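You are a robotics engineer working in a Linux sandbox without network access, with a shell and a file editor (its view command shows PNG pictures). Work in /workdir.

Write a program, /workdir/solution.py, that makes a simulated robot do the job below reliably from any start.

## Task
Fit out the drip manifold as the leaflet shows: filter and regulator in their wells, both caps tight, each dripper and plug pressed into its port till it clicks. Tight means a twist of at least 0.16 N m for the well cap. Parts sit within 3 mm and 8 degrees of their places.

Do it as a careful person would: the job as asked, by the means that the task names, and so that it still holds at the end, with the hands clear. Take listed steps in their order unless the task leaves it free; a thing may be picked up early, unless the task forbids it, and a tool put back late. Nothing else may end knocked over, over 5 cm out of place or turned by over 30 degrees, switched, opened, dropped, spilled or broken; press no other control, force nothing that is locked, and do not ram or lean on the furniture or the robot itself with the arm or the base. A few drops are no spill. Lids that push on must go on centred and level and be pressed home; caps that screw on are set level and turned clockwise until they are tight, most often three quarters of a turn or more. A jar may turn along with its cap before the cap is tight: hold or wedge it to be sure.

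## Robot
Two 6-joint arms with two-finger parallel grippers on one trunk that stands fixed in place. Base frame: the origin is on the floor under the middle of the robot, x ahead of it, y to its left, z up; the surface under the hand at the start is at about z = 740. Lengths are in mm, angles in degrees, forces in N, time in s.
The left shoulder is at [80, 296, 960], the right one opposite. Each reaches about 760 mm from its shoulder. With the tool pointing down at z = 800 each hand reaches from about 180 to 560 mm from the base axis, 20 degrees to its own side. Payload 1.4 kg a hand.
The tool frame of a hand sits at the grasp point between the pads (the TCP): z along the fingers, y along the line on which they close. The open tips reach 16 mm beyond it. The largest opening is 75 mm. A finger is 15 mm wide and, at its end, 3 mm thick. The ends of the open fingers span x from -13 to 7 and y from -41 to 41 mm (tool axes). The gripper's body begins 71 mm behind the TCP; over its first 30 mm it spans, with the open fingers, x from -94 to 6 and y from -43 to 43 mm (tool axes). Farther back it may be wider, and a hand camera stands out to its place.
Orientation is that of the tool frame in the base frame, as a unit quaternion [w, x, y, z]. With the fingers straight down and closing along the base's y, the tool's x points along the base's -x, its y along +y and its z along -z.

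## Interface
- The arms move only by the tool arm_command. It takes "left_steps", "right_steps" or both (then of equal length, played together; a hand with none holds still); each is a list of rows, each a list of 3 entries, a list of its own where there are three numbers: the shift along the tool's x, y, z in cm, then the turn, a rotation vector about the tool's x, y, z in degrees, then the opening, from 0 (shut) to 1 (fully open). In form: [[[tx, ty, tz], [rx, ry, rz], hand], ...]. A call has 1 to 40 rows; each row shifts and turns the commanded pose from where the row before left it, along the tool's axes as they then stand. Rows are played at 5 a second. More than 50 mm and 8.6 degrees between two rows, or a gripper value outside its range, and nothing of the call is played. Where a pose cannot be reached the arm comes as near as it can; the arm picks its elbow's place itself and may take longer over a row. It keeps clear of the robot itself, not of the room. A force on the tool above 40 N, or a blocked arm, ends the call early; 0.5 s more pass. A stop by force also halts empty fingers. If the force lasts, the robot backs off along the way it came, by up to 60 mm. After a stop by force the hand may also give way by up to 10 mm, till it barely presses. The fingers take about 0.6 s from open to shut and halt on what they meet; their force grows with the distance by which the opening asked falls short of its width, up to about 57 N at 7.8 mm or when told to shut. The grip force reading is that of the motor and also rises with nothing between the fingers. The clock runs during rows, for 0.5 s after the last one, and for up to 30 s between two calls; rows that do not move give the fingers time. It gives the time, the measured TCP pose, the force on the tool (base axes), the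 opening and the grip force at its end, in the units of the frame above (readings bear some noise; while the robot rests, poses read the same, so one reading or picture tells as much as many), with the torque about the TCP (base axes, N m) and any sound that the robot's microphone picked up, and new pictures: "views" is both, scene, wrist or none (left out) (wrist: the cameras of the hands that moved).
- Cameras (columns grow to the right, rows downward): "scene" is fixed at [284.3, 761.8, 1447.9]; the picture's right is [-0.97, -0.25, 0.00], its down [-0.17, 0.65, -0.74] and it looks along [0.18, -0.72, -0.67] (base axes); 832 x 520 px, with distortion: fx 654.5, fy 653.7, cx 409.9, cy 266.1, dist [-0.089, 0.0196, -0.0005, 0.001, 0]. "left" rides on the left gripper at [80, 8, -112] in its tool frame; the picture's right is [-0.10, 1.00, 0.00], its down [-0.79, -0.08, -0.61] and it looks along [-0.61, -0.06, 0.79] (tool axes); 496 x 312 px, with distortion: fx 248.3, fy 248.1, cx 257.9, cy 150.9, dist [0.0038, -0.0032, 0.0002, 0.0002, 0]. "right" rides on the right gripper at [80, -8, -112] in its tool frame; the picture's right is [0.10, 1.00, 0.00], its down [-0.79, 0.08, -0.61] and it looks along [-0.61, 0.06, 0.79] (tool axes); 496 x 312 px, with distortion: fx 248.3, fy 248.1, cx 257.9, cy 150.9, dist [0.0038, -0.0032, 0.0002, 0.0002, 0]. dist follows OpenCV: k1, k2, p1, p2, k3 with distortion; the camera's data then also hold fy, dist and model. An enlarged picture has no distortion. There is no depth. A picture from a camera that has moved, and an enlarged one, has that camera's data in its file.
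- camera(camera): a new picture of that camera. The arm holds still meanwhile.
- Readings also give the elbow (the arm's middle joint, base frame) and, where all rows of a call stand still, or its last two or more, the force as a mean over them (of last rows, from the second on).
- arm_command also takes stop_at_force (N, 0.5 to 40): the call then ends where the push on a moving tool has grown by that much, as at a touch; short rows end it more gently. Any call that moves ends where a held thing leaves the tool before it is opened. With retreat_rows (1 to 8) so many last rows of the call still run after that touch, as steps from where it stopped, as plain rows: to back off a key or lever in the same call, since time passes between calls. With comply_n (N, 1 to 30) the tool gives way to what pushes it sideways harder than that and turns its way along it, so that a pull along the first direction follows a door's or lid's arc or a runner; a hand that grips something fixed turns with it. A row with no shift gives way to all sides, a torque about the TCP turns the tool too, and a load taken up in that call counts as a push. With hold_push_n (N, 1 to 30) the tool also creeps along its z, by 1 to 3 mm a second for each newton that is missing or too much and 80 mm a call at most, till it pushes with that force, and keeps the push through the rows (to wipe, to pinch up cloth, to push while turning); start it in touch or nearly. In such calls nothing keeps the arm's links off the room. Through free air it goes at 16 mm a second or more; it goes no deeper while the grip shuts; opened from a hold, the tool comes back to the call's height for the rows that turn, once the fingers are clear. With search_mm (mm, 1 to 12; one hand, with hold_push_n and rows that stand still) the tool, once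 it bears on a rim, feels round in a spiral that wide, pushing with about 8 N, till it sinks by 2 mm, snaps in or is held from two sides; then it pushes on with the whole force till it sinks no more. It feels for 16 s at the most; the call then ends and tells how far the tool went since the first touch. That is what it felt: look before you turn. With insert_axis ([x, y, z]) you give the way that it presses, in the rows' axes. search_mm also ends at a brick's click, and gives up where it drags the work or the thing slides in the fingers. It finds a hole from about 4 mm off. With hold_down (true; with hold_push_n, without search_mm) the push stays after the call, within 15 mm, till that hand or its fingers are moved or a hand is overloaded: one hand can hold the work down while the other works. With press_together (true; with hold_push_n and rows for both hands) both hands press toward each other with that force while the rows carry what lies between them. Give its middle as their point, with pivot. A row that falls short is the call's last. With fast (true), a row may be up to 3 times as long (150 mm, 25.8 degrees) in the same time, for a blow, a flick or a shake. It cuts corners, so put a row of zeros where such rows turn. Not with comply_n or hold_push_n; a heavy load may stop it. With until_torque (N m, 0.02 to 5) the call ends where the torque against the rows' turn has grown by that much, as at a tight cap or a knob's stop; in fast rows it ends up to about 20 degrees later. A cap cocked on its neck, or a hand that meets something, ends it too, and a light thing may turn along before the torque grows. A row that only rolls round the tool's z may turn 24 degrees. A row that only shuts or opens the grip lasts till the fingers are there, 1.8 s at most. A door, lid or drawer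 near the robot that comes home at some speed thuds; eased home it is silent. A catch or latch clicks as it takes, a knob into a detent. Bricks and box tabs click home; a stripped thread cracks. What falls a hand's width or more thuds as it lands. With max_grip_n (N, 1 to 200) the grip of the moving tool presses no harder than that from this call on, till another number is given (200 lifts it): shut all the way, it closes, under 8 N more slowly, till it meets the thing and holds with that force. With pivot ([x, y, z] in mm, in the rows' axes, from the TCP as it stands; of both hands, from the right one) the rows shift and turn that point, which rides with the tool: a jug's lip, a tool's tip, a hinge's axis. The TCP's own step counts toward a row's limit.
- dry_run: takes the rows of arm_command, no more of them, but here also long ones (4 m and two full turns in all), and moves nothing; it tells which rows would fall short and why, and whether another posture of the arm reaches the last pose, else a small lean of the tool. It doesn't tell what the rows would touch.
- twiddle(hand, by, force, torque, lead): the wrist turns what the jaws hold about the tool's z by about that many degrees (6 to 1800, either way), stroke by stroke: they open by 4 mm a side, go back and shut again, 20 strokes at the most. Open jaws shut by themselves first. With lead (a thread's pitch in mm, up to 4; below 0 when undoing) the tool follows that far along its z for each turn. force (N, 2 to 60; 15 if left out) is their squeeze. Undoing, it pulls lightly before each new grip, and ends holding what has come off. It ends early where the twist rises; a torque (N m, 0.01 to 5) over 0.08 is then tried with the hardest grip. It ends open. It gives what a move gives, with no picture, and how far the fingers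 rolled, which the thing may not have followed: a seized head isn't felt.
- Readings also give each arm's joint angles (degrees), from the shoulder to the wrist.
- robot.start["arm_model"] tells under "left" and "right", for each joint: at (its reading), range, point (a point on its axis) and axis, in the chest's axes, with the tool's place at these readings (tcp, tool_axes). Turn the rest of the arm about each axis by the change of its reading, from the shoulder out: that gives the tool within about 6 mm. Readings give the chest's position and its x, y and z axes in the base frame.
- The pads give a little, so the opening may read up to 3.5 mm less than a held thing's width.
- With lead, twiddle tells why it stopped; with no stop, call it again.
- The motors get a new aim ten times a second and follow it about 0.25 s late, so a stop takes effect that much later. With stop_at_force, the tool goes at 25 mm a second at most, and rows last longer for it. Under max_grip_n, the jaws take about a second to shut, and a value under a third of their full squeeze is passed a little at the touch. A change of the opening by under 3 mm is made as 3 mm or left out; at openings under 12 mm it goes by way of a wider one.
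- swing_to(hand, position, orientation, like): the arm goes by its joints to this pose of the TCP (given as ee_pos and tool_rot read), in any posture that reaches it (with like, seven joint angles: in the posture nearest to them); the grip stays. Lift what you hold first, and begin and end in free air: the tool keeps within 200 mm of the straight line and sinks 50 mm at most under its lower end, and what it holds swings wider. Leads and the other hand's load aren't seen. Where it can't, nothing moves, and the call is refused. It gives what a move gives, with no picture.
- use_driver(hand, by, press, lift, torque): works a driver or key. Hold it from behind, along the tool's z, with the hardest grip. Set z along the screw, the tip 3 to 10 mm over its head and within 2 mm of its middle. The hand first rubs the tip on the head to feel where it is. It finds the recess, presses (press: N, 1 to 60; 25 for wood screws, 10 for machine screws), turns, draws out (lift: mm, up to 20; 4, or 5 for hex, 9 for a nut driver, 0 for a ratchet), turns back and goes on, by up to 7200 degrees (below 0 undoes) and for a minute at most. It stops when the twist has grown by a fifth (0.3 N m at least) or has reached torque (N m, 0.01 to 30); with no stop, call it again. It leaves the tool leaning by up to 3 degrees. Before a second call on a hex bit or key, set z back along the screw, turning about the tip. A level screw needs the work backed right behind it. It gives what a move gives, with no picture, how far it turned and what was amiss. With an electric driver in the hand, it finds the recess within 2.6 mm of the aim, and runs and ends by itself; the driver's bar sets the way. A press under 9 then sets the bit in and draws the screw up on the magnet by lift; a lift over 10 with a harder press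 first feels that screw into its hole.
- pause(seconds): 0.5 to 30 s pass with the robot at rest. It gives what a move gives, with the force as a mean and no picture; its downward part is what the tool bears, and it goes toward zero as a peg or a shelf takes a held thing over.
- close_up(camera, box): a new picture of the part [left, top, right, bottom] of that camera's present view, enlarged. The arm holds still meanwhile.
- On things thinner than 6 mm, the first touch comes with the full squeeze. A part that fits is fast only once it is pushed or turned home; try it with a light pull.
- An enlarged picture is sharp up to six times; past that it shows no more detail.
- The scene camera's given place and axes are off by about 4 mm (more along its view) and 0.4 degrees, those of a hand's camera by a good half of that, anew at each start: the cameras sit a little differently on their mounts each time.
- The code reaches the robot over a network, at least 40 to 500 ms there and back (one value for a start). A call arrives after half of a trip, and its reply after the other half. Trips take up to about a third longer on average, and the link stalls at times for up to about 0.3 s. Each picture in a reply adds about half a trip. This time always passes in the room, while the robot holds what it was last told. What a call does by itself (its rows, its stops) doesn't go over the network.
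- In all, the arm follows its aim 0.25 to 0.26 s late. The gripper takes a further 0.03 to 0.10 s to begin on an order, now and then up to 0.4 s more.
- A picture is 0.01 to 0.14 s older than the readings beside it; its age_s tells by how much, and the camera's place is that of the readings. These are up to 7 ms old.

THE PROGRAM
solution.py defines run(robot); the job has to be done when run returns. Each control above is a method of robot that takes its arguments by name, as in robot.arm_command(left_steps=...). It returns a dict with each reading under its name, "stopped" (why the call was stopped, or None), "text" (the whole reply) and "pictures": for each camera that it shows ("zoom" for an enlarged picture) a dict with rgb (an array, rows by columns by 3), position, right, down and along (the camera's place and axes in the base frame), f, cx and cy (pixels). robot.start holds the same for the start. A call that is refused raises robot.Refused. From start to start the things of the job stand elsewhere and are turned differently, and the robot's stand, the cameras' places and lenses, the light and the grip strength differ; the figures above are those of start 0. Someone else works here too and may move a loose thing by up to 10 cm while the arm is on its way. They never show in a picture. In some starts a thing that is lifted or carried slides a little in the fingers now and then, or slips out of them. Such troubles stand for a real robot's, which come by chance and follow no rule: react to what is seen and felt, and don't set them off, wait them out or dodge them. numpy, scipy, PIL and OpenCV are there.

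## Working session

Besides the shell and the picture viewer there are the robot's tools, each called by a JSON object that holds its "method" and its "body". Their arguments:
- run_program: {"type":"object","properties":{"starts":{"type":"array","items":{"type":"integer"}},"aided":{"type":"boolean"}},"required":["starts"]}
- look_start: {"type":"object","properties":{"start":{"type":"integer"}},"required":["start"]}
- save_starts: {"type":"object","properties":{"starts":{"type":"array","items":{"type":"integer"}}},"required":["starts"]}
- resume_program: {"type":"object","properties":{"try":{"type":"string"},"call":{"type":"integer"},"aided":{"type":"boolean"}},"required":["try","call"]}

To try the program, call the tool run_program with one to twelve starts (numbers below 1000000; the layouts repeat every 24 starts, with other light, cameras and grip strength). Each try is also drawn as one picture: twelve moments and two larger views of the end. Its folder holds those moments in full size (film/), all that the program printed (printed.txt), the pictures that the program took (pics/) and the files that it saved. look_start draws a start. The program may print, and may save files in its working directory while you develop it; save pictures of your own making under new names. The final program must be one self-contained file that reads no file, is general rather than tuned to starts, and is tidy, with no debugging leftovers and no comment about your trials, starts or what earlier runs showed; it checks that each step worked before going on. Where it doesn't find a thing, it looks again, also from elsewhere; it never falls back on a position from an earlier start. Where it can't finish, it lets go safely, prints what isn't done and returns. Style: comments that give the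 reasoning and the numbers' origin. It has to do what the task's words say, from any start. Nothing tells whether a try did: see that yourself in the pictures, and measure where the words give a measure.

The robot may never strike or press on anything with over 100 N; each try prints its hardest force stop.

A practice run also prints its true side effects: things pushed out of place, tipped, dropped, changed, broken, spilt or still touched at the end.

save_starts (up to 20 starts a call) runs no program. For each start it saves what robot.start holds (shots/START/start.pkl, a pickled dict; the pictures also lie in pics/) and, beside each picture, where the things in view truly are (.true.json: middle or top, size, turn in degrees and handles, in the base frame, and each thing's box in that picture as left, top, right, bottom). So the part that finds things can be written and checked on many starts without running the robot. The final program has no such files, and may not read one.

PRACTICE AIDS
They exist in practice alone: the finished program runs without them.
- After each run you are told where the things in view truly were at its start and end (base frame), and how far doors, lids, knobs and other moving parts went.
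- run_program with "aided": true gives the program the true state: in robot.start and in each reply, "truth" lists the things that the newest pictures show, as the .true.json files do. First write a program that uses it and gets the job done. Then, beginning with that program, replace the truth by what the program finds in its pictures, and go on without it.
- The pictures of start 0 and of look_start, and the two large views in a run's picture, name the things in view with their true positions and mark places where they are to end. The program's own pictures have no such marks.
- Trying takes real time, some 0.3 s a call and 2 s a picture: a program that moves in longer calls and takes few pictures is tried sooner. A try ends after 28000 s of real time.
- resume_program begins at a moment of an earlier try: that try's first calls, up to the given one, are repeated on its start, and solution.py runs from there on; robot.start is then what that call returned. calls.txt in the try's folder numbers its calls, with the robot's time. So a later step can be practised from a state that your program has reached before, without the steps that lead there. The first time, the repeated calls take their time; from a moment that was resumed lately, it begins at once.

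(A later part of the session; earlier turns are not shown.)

View /workdir/v/a.jpg

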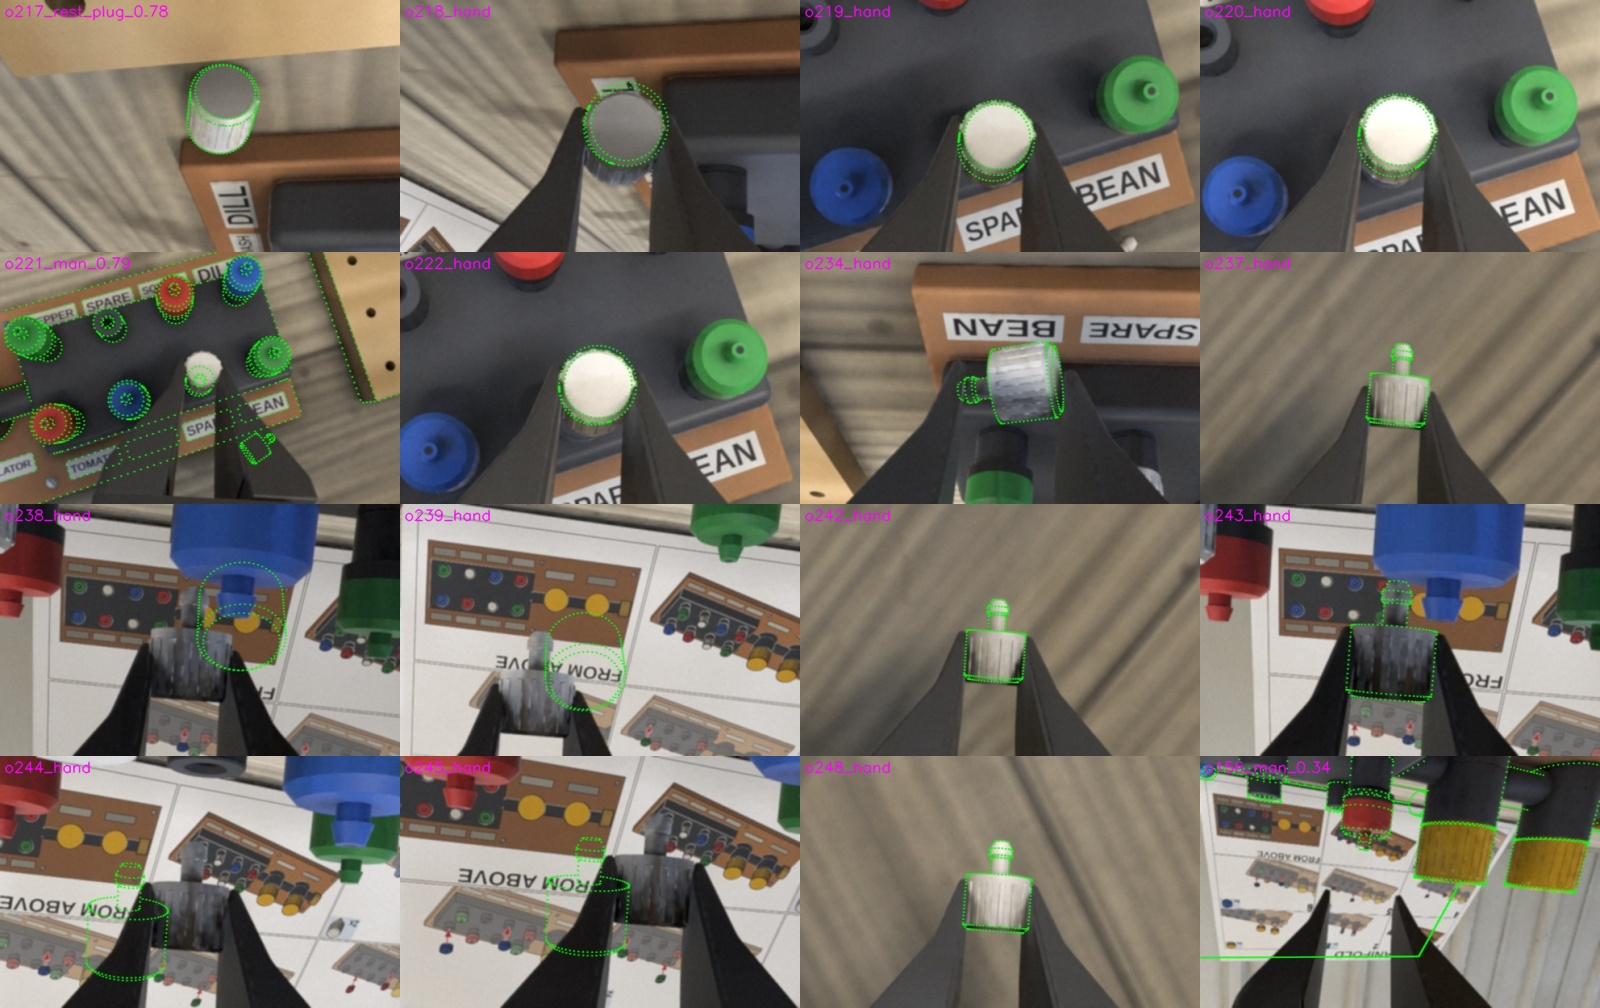

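```bash
cd /workdir && ls && wc -l src/*.py dev/*.py
```

```text
dev
pics
runs
shots
solution.py
src
start0
v
    92 src/10_geometry.py
   194 src/20_solids.py
   116 src/30_things.py
   181 src/40_vision.py
    86 src/45_finding.py
   106 src/50_kinematics.py
   198 src/55_arm.py
    82 src/60_workplace.py
   263 src/65_eyes.py
   119 src/70_plan.py
   198 src/75_hands.py
   116 src/80_job.py
     5 dev/build.py
    33 dev/bundle.py
    27 dev/c1.py
    44 dev/common.py
    19 dev/e1.py
    23 dev/e2.py
    31 dev/e3.py
    50 dev/e4.py
    10 dev/ed.py
    42 dev/g1.py
    53 dev/g2.py
    45 dev/g3.py
    21 dev/g4.py
    15 dev/g5.py
    24 dev/g6.py
    33 dev/g7.py
    39 dev/g8.py
    40 dev/g9.py
    17 dev/k1.py
    32 dev/lay.py
    97 dev/lib0.py
    10 dev/mont.py
    67 dev/probe.py
    22 dev/t1.py
    20 dev/t2.py
    18 dev/t3.py
     9 dev/t4.py
    15 dev/t5.py
    12 dev/t6.py
     8 dev/t7.py
    56 dev/trace.py
    12 dev/x0.py
    20 dev/x1.py
    14 dev/x2.py
    21 dev/x3.py
    26 dev/x4.py
    51 dev/x5.py
    27 dev/x5lib.py
  2859 total
```

```bash
cd /workdir && cat src/10_geometry.py src/20_solids.py src/30_things.py src/40_vision.py
```

```text
import re
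from collections import namedtuple
from contextlib import suppress
from functools import cached_property, lru_cache

import cv2
import numpy as np
from scipy.optimize import least_squares
from scipy.spatial import ConvexHull
from scipy.spatial.transform import Rotation


# --------------------------------------------------------------------------------------
# Geometry. Poses are 4 x 4 matrices, lengths mm, angles degrees.
# --------------------------------------------------------------------------------------

UP = np.array([0.0, 0.0, 1.0])
CORNERS = 2 * np.indices((2, 2, 2)).reshape(3, -1).T - 1


def rot(x=0.0, y=0.0, z=0.0):
    """Rotation matrix of a rotation vector."""
    return cv2.Rodrigues(np.radians([x, y, z]))[0]


def rotvec(matrix):
    return np.degrees(Rotation.from_matrix(matrix[:3, :3]).as_rotvec())


def pose(position=(0, 0, 0), rotation=np.eye(3)):
    out = np.eye(4)
    out[:3, :3], out[:3, 3] = rotation, position
    return out


def inv(frame):
    return pose(-frame[:3, :3].T @ frame[:3, 3], frame[:3, :3].T)


def apply(frame, points):
    return np.asarray(points, float) @ frame[:3, :3].T + frame[:3, 3]


def about(point, rotation):
    """The motion that turns about a point."""
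    return pose(point - rotation @ point, rotation)


def raised(frame, height):
    return pose(height * UP) @ frame


def norm(vectors):
    return np.linalg.norm(vectors, axis=-1)


def unit(vectors):
    return vectors / np.maximum(norm(vectors), 1e-9)[..., None]


def heading(vector):
    return np.degrees(np.arctan2(vector[1], vector[0]))


def angle(a, b):
    return np.degrees(np.arccos(np.clip(unit(a) @ unit(b), -1, 1)))


def align(a, b):
    """The smallest rotation that takes direction a to direction b."""
    axis = np.cross(a, b)
    if norm(axis) < 1e-9:
        axis = np.cross(a, [0.6, 0.8, 0.0])
    return rot(*(unit(axis) * angle(a, b)))


def blend(a, b, share):
    """The pose that share of the straight way from a to b."""
    turn = rotvec(b[:3, :3] @ a[:3, :3].T)
    return pose(a[:3, 3] + share * (b[:3, 3] - a[:3, 3]), rot(*(share * turn)) @ a[:3, :3])


def cube(middle, half):
    """The corners of a box."""
    return middle + CORNERS * half


def pointing(yaw, lean):
    """A tool's rotation: fingers down, then leant toward a heading with the camera on the low side."""
    return rot(z=yaw) @ rot(y=180 - lean)


# --------------------------------------------------------------------------------------
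# Solids. Each can be hit by rays (to draw it and to tell what it hides) and can list
# points on the edges that it shows to an eye. Its bounds are the middle and the half sizes
# of the box round it.
# --------------------------------------------------------------------------------------

class Lathe:
    """A solid of revolution about z. The profile runs from the foot's middle round the
    outside to the top's middle as (radius, height, paint of the band that ends there)."""

    def __init__(self, profile, place=np.eye(4)):
        self.place = place
        self.r, self.z = np.array([p[:2] for p in profile], float).T
        self.paint = np.array([p[2] for p in profile[1:]])
        self.bounds = UP * (self.z.min() + self.z.max()) / 2, np.array([self.r.max(), self.r.max(), np.ptp(self.z) / 2])

    def hit(self, eye, rays):
        """Distance along each ray to the surface (inf for a miss), and the paint there."""
        r0, z0, dr, dz = self.r[:-1], self.z[:-1], np.diff(self.r), np.diff(self.z)
        flat = dz == 0
        slope = dr / np.where(flat, 1, dz)
        at_eye, rise = r0 + slope * (eye[2] - z0), rays[:, 2:] + 1e-12
        across, toward = (rays[:, :2] ** 2).sum(1)[:, None], (rays[:, :2] @ eye[:2])[:, None]
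        a, b = across - (slope * rise) ** 2, toward - at_eye * slope * rise
        c = eye[:2] @ eye[:2] - at_eye ** 2
        best = np.full(a.shape, np.inf)
        with np.errstate(invalid="ignore", divide="ignore"):
            root = np.sqrt(b * b - a * c)
            for sign in (1, -1):
                t = np.where(flat, (z0 - eye[2]) / rise, (sign * root - b) / a)
                radius = np.sqrt(eye[:2] @ eye[:2] + 2 * t * toward + t * t * across)
                along = np.where(flat, (radius - r0) / dr, (eye[2] + t * rise - z0) / dz)
                best = np.where((along >= 0) & (along <= 1) & (t > 0) & (t < best), t, best)
        return best.min(1), self.paint[best.argmin(1)]

    def edges(self, eye, gap):
        """Points and tangents, a gap apart, on the rims and the outline."""
        points, tangents = [], []
        for r, z in zip(self.r[1:-1], self.z[1:-1]):
            turn = np.linspace(0, 2 * np.pi, max(6, int(2 * np.pi * r / gap)), endpoint=False)
            cos, sin = np.cos(turn), np.sin(turn)
            points.append(np.c_[r * cos, r * sin, np.full(len(turn), z)])
            tangents.append(np.c_[-sin, cos, 0 * turn])
        for r0, z0, dr, dz in zip(self.r, self.z, np.diff(self.r), np.diff(self.z)):
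            cos = (r0 + dr / dz * (eye[2] - z0)) / max(norm(eye[:2]), 1e-6) if dz else 2
            count = int(round(abs(dz) / gap))
            if abs(cos) < 1 and count:
                share = (np.arange(count)[:, None] + 0.5) / count
                for side in (1, -1):
                    out = rot(z=heading(eye) + side * np.degrees(np.arccos(cos)))[:, 0]
                    points.append((r0 + share * dr) * out + (z0 + share * dz) * UP)
                    tangents.append(np.tile(unit(dr * out + dz * UP), (count, 1)))
        return np.vstack(points), np.vstack(tangents)

    def distance(self, points):
        """Distance to the cylinder round it, below zero inside."""
        middle, half = self.bounds
        return box_distance(np.c_[norm(points[:, :2]), points[:, 2] - middle[2]], half[1:])


class Slab:
    """A box between two corners, its edges rounded by a radius."""

    def __init__(self, low, high, paint, rounding=0.0):
        self.place = pose(np.add(low, high) / 2)
        self.half, self.paint, self.rounding = np.subtract(high, low) / 2, paint, rounding
        self.bounds = np.zeros(3), self.half

    def _cross(self, eye, rays, half):
        ends = (np.array([-half, half])[:, None] - eye) / (rays + 1e-12)
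        near, far = ends.min(0).max(1), ends.max(0).min(1)
        return np.where((near <= far) & (near > 0), near, np.inf)

    def hit(self, eye, rays):
        return self._cross(eye, rays, self.half - 0.3 * self.rounding), np.full(len(rays), self.paint)

    def edges(self, eye, gap):
        core, points, tangents = self.half - self.rounding, [], []
        for axis in range(3):
            count = int(round(core[axis] / gap))
            for signs in ((1, 1), (1, -1), (-1, 1), (-1, -1)):
                line = np.tile(np.insert(np.array(signs, float), axis, 0), (count, 1))
                line[:, axis] = (2 * np.arange(count) + 1) / max(count, 1) - 1
                points.append(line * core)
                tangents.append(np.tile(np.eye(3)[axis], (count, 1)))
        points, tangents = np.vstack(points), np.vstack(tangents)
        if not self.rounding:
            return points, tangents
        # A rounded edge shows only as outline: where it bulges away from both of its faces.
        out = unit(np.cross(tangents, points - eye))
        out *= np.sign((out * points).sum(1))[:, None]
        shown = (out * points >= -1e-9).all(1)
        return (points + self.rounding * out)[shown], tangents[shown]

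    def distance(self, points):
        return box_distance(points, self.half)


class Hull:
    """The convex solid round some corners."""

    def __init__(self, corners, paint):
        self.place, self.paint, self.hull = np.eye(4), paint, ConvexHull(corners)
        self.normals, self.offsets = self.hull.equations[:, :3], self.hull.equations[:, 3]
        self.bounds = (self.hull.min_bound + self.hull.max_bound) / 2, np.ptp(corners, axis=0) / 2

    def hit(self, eye, rays):
        slope = rays @ self.normals.T + 1e-12
        t = -(self.normals @ eye + self.offsets) / slope
        near, far = np.where(slope < 0, t, 0).max(1), np.where(slope > 0, t, np.inf).min(1)
        return np.where(near <= far, near, np.inf), np.full(len(rays), self.paint)

    def edges(self, eye, gap):
        """The outline: where a face turned to the eye meets one turned away."""
        facing = self.normals @ eye + self.offsets > 0
        points, tangents = [np.zeros((0, 3))], [np.zeros((0, 3))]
        for face, corner in np.argwhere(facing[:, None] & ~facing[self.hull.neighbors]):
            a, b = self.hull.points[np.delete(self.hull.simplices[face], corner)]
            count = max(1, int(norm(b - a) / gap))
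            points.append(a + (np.arange(count)[:, None] + 0.5) / count * (b - a))
            tangents.append(np.tile(unit(b - a), (count, 1)))
        return np.vstack(points), np.vstack(tangents)

    def distance(self, points):
        return (points @ self.normals.T + self.offsets).max(1)


def box_distance(points, half):
    beyond = np.abs(points) - half
    return norm(np.maximum(beyond, 0)) + np.minimum(beyond.max(1), 0)


class Body:
    """Solids at their poses in a common frame."""

    def __init__(self, solids=(), place=np.eye(4)):
        self.pieces = [(solid, place @ solid.place) for solid in solids]

    def __add__(self, other):
        both = Body()
        both.pieces = self.pieces + other.pieces
        return both

    def moved(self, motion):
        there = Body()
        there.pieces = [(solid, motion @ place) for solid, place in self.pieces]
        return there

    def hit(self, eye, rays):
        depth, paint = np.full(len(rays), np.inf), np.full(len(rays), -1)
        for solid, place in self.pieces:
            middle, half = solid.bounds
            to_middle = apply(place, middle) - eye
            near = np.flatnonzero(to_middle @ to_middle - (rays @ to_middle) ** 2 < half @ half)
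            if len(near):
                t, colour = solid.hit(apply(inv(place), eye), rays[near] @ place[:3, :3])
                nearer = t < depth[near]
                depth[near[nearer]], paint[near[nearer]] = t[nearer], colour[nearer]
        return depth, paint

    def hides(self, eye, points):
        return self.hit(eye, unit(points - eye))[0] < norm(points - eye) - 0.3

    def edges(self, eye, gap):
        """The edge points that the body itself doesn't hide, with their tangents."""
        points, tangents = [], []
        for solid, place in self.pieces:
            p, t = solid.edges(apply(inv(place), eye), gap)
            points.append(apply(place, p))
            tangents.append(t @ place[:3, :3].T)
        points, tangents = np.vstack(points), np.vstack(tangents)
        shown = ~self.hides(eye, points)
        return points[shown], tangents[shown]

    @cached_property
    def boxes(self):
        """The low and the high corner of the box round each solid."""
        bounds, places = map(np.array, zip(*[(solid.bounds, place[:3]) for solid, place in self.pieces]))
        corners = places[..., :3] @ cube(bounds[:, :1], bounds[:, 1:]).transpose(0, 2, 1) + places[..., 3:]
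        return corners.min(2), corners.max(2)

    def distance(self, points, up_to):
        """Each point's distance from the body, where it is less than its own limit."""
        least = np.ones(len(points)) * up_to
        lows, highs = np.ascontiguousarray([points.T - least, points.T + least])
        close = (self.boxes[0] < highs.max(1, initial=-1e6)) & (self.boxes[1] > lows.min(1, initial=1e6))
        for i in np.flatnonzero(close.all(1)):
            near = np.flatnonzero(((self.boxes[0][i, :, None] < highs) & (self.boxes[1][i, :, None] > lows)).all(0))
            if len(near):
                solid, place = self.pieces[i]
                least[near] = np.minimum(least[near], solid.distance(apply(inv(place), points[near])))
        return least


# --------------------------------------------------------------------------------------
# The things of the job. Their sizes are measured from enlarged pictures.
# --------------------------------------------------------------------------------------

# A colour is taken relative to the bench's, which cancels the light and the camera's cast,
# as (log of brightness, red - green, green - blue), the last two as shares of the sum.
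# Each paint has a mean and a spread; brightness spreads widely because of shading.
BENCH, BOARD, LABEL, BLOCK, DARK, SIDE, BLACK, WHITE, MESH, TEAL, YELLOW, RED, GREEN, BLUE = range(14)
PAINT_MEAN, PAINT_SPREAD = np.array([
    [(0.00, 0.000, 0.000), (0.30, 0.010, 0.012)],
    [(-0.20, 0.086, 0.050), (0.35, 0.016, 0.016)],
    [(0.33, -0.003, -0.026), (0.25, 0.012, 0.012)],
    [(0.10, 0.039, 0.052), (0.35, 0.012, 0.014)],
    [(-0.70, -0.022, -0.055), (0.30, 0.016, 0.020)],
    [(-1.00, -0.018, -0.050), (0.35, 0.020, 0.024)],
    [(-1.50, -0.012, -0.035), (0.50, 0.025, 0.030)],
    [(0.25, -0.010, -0.032), (0.35, 0.010, 0.011)],
    [(-0.45, -0.020, -0.050), (0.40, 0.014, 0.016)],
    [(-0.35, -0.210, -0.075), (0.45, 0.050, 0.025)],
    [(-0.05, 0.067, 0.250), (0.45, 0.025, 0.055)],
    [(-0.45, 0.270, 0.000), (0.45, 0.075, 0.025)],
    [(-0.45, -0.200, 0.138), (0.45, 0.060, 0.045)],
    [(-0.35, -0.087, -0.230), (0.45, 0.028, 0.055)]], np.float32).transpose(1, 0, 2)
# Paints that differ only in brightness can't be told apart by colour and stand in for each other.
ALIKE = np.array([BENCH, BOARD, WHITE, BLOCK, DARK, DARK, DARK, WHITE, DARK, TEAL, YELLOW, RED, GREEN, BLUE, BENCH])

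BENCH_Z = 740.0


class Kind:
    """A kind of part. Its frame has the origin at its foot and z up when it is fitted.
    The fingers take it across its axis at certain heights, its necks."""

    def __init__(self, name, count, paint, profile, necks, tilts):
        self.name, self.count, self.paint, self.solid, self.necks = name, count, paint, Lathe(profile), necks
        self.radius, self.height = self.solid.r.max(), self.solid.z.max()
        self.middle = UP * self.height / 2
        self.tilts = tilts          # of its axis from upright, in the ways it can rest

    def at(self, place):
        return Body([self.solid], place)

    def resting(self, spot, yaw, tilt):
        """Its pose on a level surface, with its middle over a spot of that surface."""
        sin, cos = np.sin(np.radians(tilt)), np.cos(np.radians(tilt))
        height = (self.solid.r * sin - (self.solid.z - self.height / 2) * cos).max()
        return pose(spot + height * UP, rot(z=yaw) @ rot(y=tilt)) @ pose(-self.middle)


def painted(paint, *corners):
    return [(radius, height, paint) for radius, height in corners]


BARB = (0, 0), (2, 0), (3.2, 2.2), (3.2, 4), (2.6, 4.7), (2.6, 10)


def dripper(colour, paint):
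    profile = (painted(BLACK, *BARB, (11, 10), (11, 14))
               + painted(paint, (11, 23), (9, 25), (2.5, 25), (2.5, 27.6), (3.1, 28), (2, 31), (0, 31)))
    return Kind(colour + " dripper", 2, paint, profile, [19], (90, 49, 134))


RED_DRIPPER, GREEN_DRIPPER, BLUE_DRIPPER = dripper("red", RED), dripper("green", GREEN), dripper("blue", BLUE)
PLUG = Kind("plug", 2, WHITE, painted(WHITE, *BARB, (9.25, 10), (9.25, 23.8), (8, 25), (0, 25)), [19], (90, 54, 180))
FILTER = Kind("filter", 1, WHITE,
              painted(WHITE, (0, 0), (11.9, 0), (11.9, 4.5), (11.5, 4.5)) + painted(MESH, (11.5, 40))
              + painted(WHITE, (11.9, 40), (11.9, 53.8), (11.2, 54.7), (0, 54.7)), [50, 32], (0, 90, 180))
REGULATOR = Kind("regulator", 1, TEAL,
                 painted(TEAL, (0, 0), (10, 0), (10, 3)) + painted(BLACK, (10, 5))
                 + painted(TEAL, (8.4, 8), (8.4, 26.5), (10, 30.2), (10, 32.2)) + painted(BLACK, (10, 34.2))
                 + painted(TEAL, (10, 53.7), (9, 54.7), (0, 54.7)), [50, 32], (0, 90, 180))
CAP = Kind("cap", 2, YELLOW, painted(YELLOW, (0, 28), (18, 28), (18, 0), (21.1, 0), (21.1, 29.1), (20.7, 30.3), (0, 32)),
           [20, 27, 10], (0, 90, 180))

# The manifold's frame lies on the bench under the middle of its board, with y toward the inlet.
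BOARD_TOP, BODY_TOP, PORT_TOP, SHOULDER_TOP, WELL_TOP = 12.0, 35.8, 49.4, 53.2, 65.3
FILTER_WELL, REGULATOR_WELL = (0, 118), (0, 45)
NEAR_PORTS, FAR_PORTS = ([(x, -20 - 44 * i) for i in range(4)] for x in (-26, 26))


def manifold_solids():
    def label(x, y, length):
        return Slab((x - 6.6, y - length / 2, BOARD_TOP - 1.5), (x + 6.6, y + length / 2, BOARD_TOP + 0.1), LABEL)

    solids = [Slab((-71.7, -179.5, -1), (71.7, 179.5, BOARD_TOP), BOARD, 1.5),
              Slab((-41.3, -173.3, BOARD_TOP - 2), (41.3, 1.3, BODY_TOP), DARK, 4)]
    for x, y in NEAR_PORTS + FAR_PORTS:
        port = (painted(SIDE, (0, BODY_TOP), (8.85, BODY_TOP), (8.85, PORT_TOP))
                + painted(DARK, (4, PORT_TOP), (3.4, PORT_TOP - 1)) + painted(BLACK, (3.4, 37), (0, 37)))
        solids += [Lathe(port, pose((x, y, 0))), label(56 * np.sign(x), y, 38.1)]
    for (x, y), bore in ((FILTER_WELL, 12.65), (REGULATOR_WELL, 10.65)):
        well = (painted(SIDE, (0, BOARD_TOP), (20.9, BOARD_TOP), (20.9, SHOULDER_TOP))
                + [(16.5, SHOULDER_TOP, DARK), (16.5, WELL_TOP, SIDE), (bore, WELL_TOP, DARK)]
                + painted(BLACK, (bore, 25), (0, 25)))
        solids += [Lathe(well, pose((x, y, 0))), label(-42, y, 50.1)]
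    return solids


MANIFOLD = manifold_solids()
# The feed pipe and its brass inlet are known less exactly, so they are not used for measuring.
PIPE = [Lathe(painted(paint, (0, start), (radius, start), (radius, end), (0, end)), pose((0, 0, 26), rot(x=-90)))
        for paint, radius, start, end in ((DARK, 10, 0, 158), (YELLOW, 15, 158, 176))]
BLOCK_TOP = 18.0
DRIPPER_BLOCK = [Slab((-88, -44, 0), (88, 44, BLOCK_TOP), BLOCK)]


def on_card(across, up, depth, paint):
    return Hull([rot(y=30) @ (x, y, z) + UP for x in (-depth, 2) for y in across for z in up], paint)


# The leaflet is an A3 card that leans back by 30 degrees on a flat foot; its frame is at its lower edge.
LEAFLET = [on_card((-210, 210), (0, 297), 0, LABEL), Slab((2, -210, 0), (175, 210, 1), LABEL)]
LEAFLET_PICTURES = [on_card((85, 185), (200, 240), 0.2, BOARD), on_card((-50, 50), (35, 70), 0.2, BOARD),
                    on_card((-195, -75), (20, 68), 0.2, BOARD), on_card((-185, -135), (29, 59), 0.4, DARK)]


# --------------------------------------------------------------------------------------
# Vision: a model is laid on a picture first by its colours, then exactly by its edges.
# --------------------------------------------------------------------------------------

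def camera_pose(picture):
    u, _, v = np.linalg.svd(np.c_[picture["right"], picture["down"], picture["along"]])
    return pose(picture["position"], u @ v)


def colour_features(rgb):
    total = rgb.sum(-1) + 0.15      # the constant keeps the grain in black from reading as colour
    return np.stack([np.log(total / 3), (rgb[..., 0] - rgb[..., 1]) / total,
                     (rgb[..., 1] - rgb[..., 2]) / total], -1)


class View:
    """A picture without distortion, the pose of its camera and what stands in front of it."""

    def __init__(self, picture, place, bench_colour, cover=Body()):
        self.rgb = cv2.GaussianBlur((picture["rgb"] / bench_colour).astype(np.float32), (0, 0), 0.7)
        self.f, self.centre = picture["f"], np.array([picture["cx"], picture["cy"]])
        self.size = np.array(self.rgb.shape[1::-1])
        self.place, self.cover, self._chances = place, cover, None

    @property
    def eye(self):
        return self.place[:3, 3]

    @property
    def chances(self):
        """For each pixel, the chance of each paint."""
        if self._chances is None:
            off = (colour_features(self.rgb)[:, :, None] - PAINT_MEAN) / PAINT_SPREAD
            like = (1 + (off * off).sum(-1) / 8) ** -5.5
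            for group in (ALIKE[:-1] == DARK, ALIKE[:-1] == WHITE):
                like[..., group] = like[..., group].max(-1, keepdims=True)
            total = like[..., np.unique(ALIKE)].sum(-1, keepdims=True)
            self._chances = like / (total + 2e-3)       # the constant is "none of them"
        return self._chances

    def project(self, points):
        local = apply(inv(self.place), points)
        return self.centre + self.f * local[..., :2] / np.maximum(local[..., 2:], 1.0)

    def rays(self, pixels):
        return unit(np.c_[(pixels - self.centre) / self.f, np.ones(len(pixels))]) @ self.place[:3, :3].T

    def scale(self, point):
        """Pixels to the millimetre at a point."""
        return self.f / np.maximum(apply(inv(self.place), point)[..., 2], 1.0)

    def shows(self, points, margin=3):
        pixels = self.project(points)
        inside = ((pixels > margin) & (pixels < self.size - 1 - margin)).all(1)
        return inside & ~self.cover.hides(np.zeros(3), apply(inv(self.place), points))

    def grid(self, stride):
        u, v = np.meshgrid(np.arange(0, self.size[0], stride), np.arange(0, self.size[1], stride))
        return np.c_[u.ravel(), v.ravel()], u.shape

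    def sample(self, image, pixels):
        return cv2.remap(image, pixels.astype(np.float32), None, cv2.INTER_LINEAR,
                         borderMode=cv2.BORDER_REPLICATE)


class Freedom:
    """How far a body may be from where it is thought to be: spreads along the base's axes
    and about them through a pivot. A fit's unknowns are multiples of these."""

    def __init__(self, pivot, shift, turn):
        self.pivot, self.spread = np.array(pivot), np.r_[np.ones(3) * shift, np.ones(3) * turn]

    def motion(self, amounts):
        step = amounts * self.spread
        return pose(step[:3]) @ about(self.pivot, rot(*step[3:]))


def fit_colours(view, body, freedom, others=Body()):
    """The motion that best lays a large body's paints on the picture: a seeded random search
    that narrows round its best draws."""
    pixels, shape = view.grid(view.size[0] // 120)
    rays = view.rays(pixels)
    depth, paint = body.hit(view.eye, rays)
    on = np.isfinite(depth)
    # A band of bench round the outline keeps the body from shrinking into a patch of its colour.
    near = cv2.erode(np.where(on, depth, 1e6).reshape(shape).astype(np.float32), np.ones((5, 5))).ravel()
    depth, paint = np.where(on, depth, near), np.where(on, paint, BENCH)
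    covered = np.isfinite(view.cover.hit(np.zeros(3), rays @ view.place[:3, :3])[0])
    use = np.flatnonzero((depth < 1e5) & ~covered & (others.hit(view.eye, rays)[0] > depth))
    if len(use) < 30:
        return np.eye(4)
    random = np.random.default_rng(0)
    use = random.permutation(use)[:700]
    points, paint = view.eye + depth[use, None] * rays[use], paint[use]
    covered = cv2.resize(covered.reshape(shape).astype(np.uint8), tuple(view.size)) > 0
    gains = np.pad(np.where(covered[..., None], 0.5, view.chances), ((1, 1), (1, 1), (0, 0)), constant_values=0.5)
    mean, scatter = np.zeros(6), np.eye(6)
    for blur in np.geomspace(6, 1, 12):
        soft = cv2.blur(gains, (2 * int(blur) + 1,) * 2)
        draws = random.multivariate_normal(mean, scatter, 300)
        at = view.project(np.array([apply(freedom.motion(draw), points) for draw in draws]))
        at = np.clip(at + 1.5, 0, view.size + 1).astype(int)
        score = soft[at[..., 1], at[..., 0], paint].mean(1) - 0.002 * (draws ** 2).sum(1)
        best = draws[np.argsort(-score)[:30]]
        mean, scatter = best.mean(0), (best - mean).T @ (best - mean) / len(best)
    return freedom.motion(mean)


def edge_model(view, body, others, gap):
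    """The body's edge points that the picture shows, their tangents, and the change of colour
    to be expected across each (zero where the same paint lies on both sides)."""
    points, tangents = body.edges(view.eye, gap)
    shown = view.shows(points) & ~others.hides(view.eye, points)
    points, tangents = points[shown], tangents[shown]
    pixels, normals = edge_normals(view, points, tangents)
    whole = body + others + view.cover.moved(view.place)
    ahead, behind = (np.maximum(whole.hit(view.eye, view.rays(pixels + side * normals))[1], BENCH)
                     for side in (1.5, -1.5))
    return points, tangents, (PAINT_MEAN[ahead] - PAINT_MEAN[behind]) * EDGE_WEIGHTS


# Shading changes brightness but not hue, so a step in hue counts for more.
EDGE_WEIGHTS = np.array([1.0, 7.0, 7.0], np.float32)


def edge_normals(view, points, tangents):
    pixels = view.project(points)
    along = unit(view.project(points + 0.05 * tangents) - pixels)
    return pixels, np.c_[-along[:, 1], along[:, 0]]


def find_edges(view, pixels, normals, change, reach):
    """How far along each normal the picture has the expected edge, and how clear it is (0 to 1)."""
    steps, rows = np.arange(-np.ceil(reach) - 2.5, np.ceil(reach) + 2.6, 0.5), np.arange(len(pixels))
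    line, along = pixels[:, None] + steps[:, None] * normals[:, None], normals[:, None, ::-1] * [1, -1]
    rgb = np.mean([view.sample(view.rgb, line + aside * along) for aside in (-1.5, 0, 1.5)], axis=0)
    features = colour_features(rgb) * EDGE_WEIGHTS
    seen = features[:, 6:] - features[:, :-6]
    known = norm(change)[:, None] > 0
    agree = (unit(seen) * unit(change)[:, None]).sum(-1)
    clear = np.where(known, norm(seen) * np.maximum(agree, 0) ** 2, 0.6 * norm(seen))
    clear = clear / (clear + np.maximum(0.12, 0.3 * norm(change))[:, None])
    # The edge itself lies where the plain colour changes fastest.
    slope = norm(rgb[:, 2:] - rgb[:, :-2])
    before, here, after = slope[:, 1:-3], slope[:, 2:-2], slope[:, 3:-1]
    steps = steps[3:-3]
    clear = clear * ((here >= before) & (here > after))
    best = (clear * np.exp(-0.7 * (steps / reach) ** 2)).argmax(1)
    bend = np.minimum((before - 2 * here + after)[rows, best], -1e-9)
    return steps[best] + np.clip(0.25 * (before - after)[rows, best] / bend, -0.3, 0.3), clear[rows, best]


def fit_edges(views, body, freedom, others=Body(), reach=2.0, gap=1.5, start=np.eye(4)):
    """Move a body till its edges lie on those of the pictures, seeking them up to `reach` mm
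    off. Gives the motion and the share of its edges between two paints that were found."""
    amounts = np.r_[apply(start, freedom.pivot) - freedom.pivot, rotvec(start)] / freedom.spread
    bodies, found, expected = body if isinstance(body, list) else [body] * len(views), 0, 0
    for step, share in enumerate((1, 1, 0.7, 0.5, 0.35, 0.25, 0.15, 0.15)):
        motion = freedom.motion(amounts)
        if step in (0, 3, 6):
            models = [edge_model(view, each.moved(motion), others, gap) for view, each in zip(views, bodies)]
            back = inv(motion)
        matrix, pull, found, expected = np.eye(6), -amounts, 0, 0
        for view, (points, tangents, change) in zip(views, models):
            if len(points) < 5:
                continue
            points, tangents = apply(motion @ back, points), tangents @ (motion @ back)[:3, :3].T
            pixels, normals = edge_normals(view, points, tangents)
            scale = np.median(view.scale(points))
            span = max(2.0, share * reach * scale)
            off, clear = find_edges(view, pixels, normals, change, span)
            rest = apply(inv(motion), points)
            slopes = np.stack([((view.project(apply(freedom.motion(amounts + 1e-3 * e), rest)) - pixels)
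                                * normals).sum(1) / 1e-3 for e in np.eye(6)], 1)
            weight = clear ** 2 / (1 + (off / (0.4 * span)) ** 2) ** 2
            matrix, pull = matrix + slopes.T @ (weight[:, None] * slopes), pull + slopes.T @ (weight * off)
            strong = norm(change) > 0.3
            found += (strong & (clear > 0.3) & (abs(off) < max(1.0, 0.35 * scale))).sum()
            expected += strong.sum()
        amounts = amounts + np.linalg.solve(matrix, pull)
    return freedom.motion(amounts), found / (expected + 10)
```

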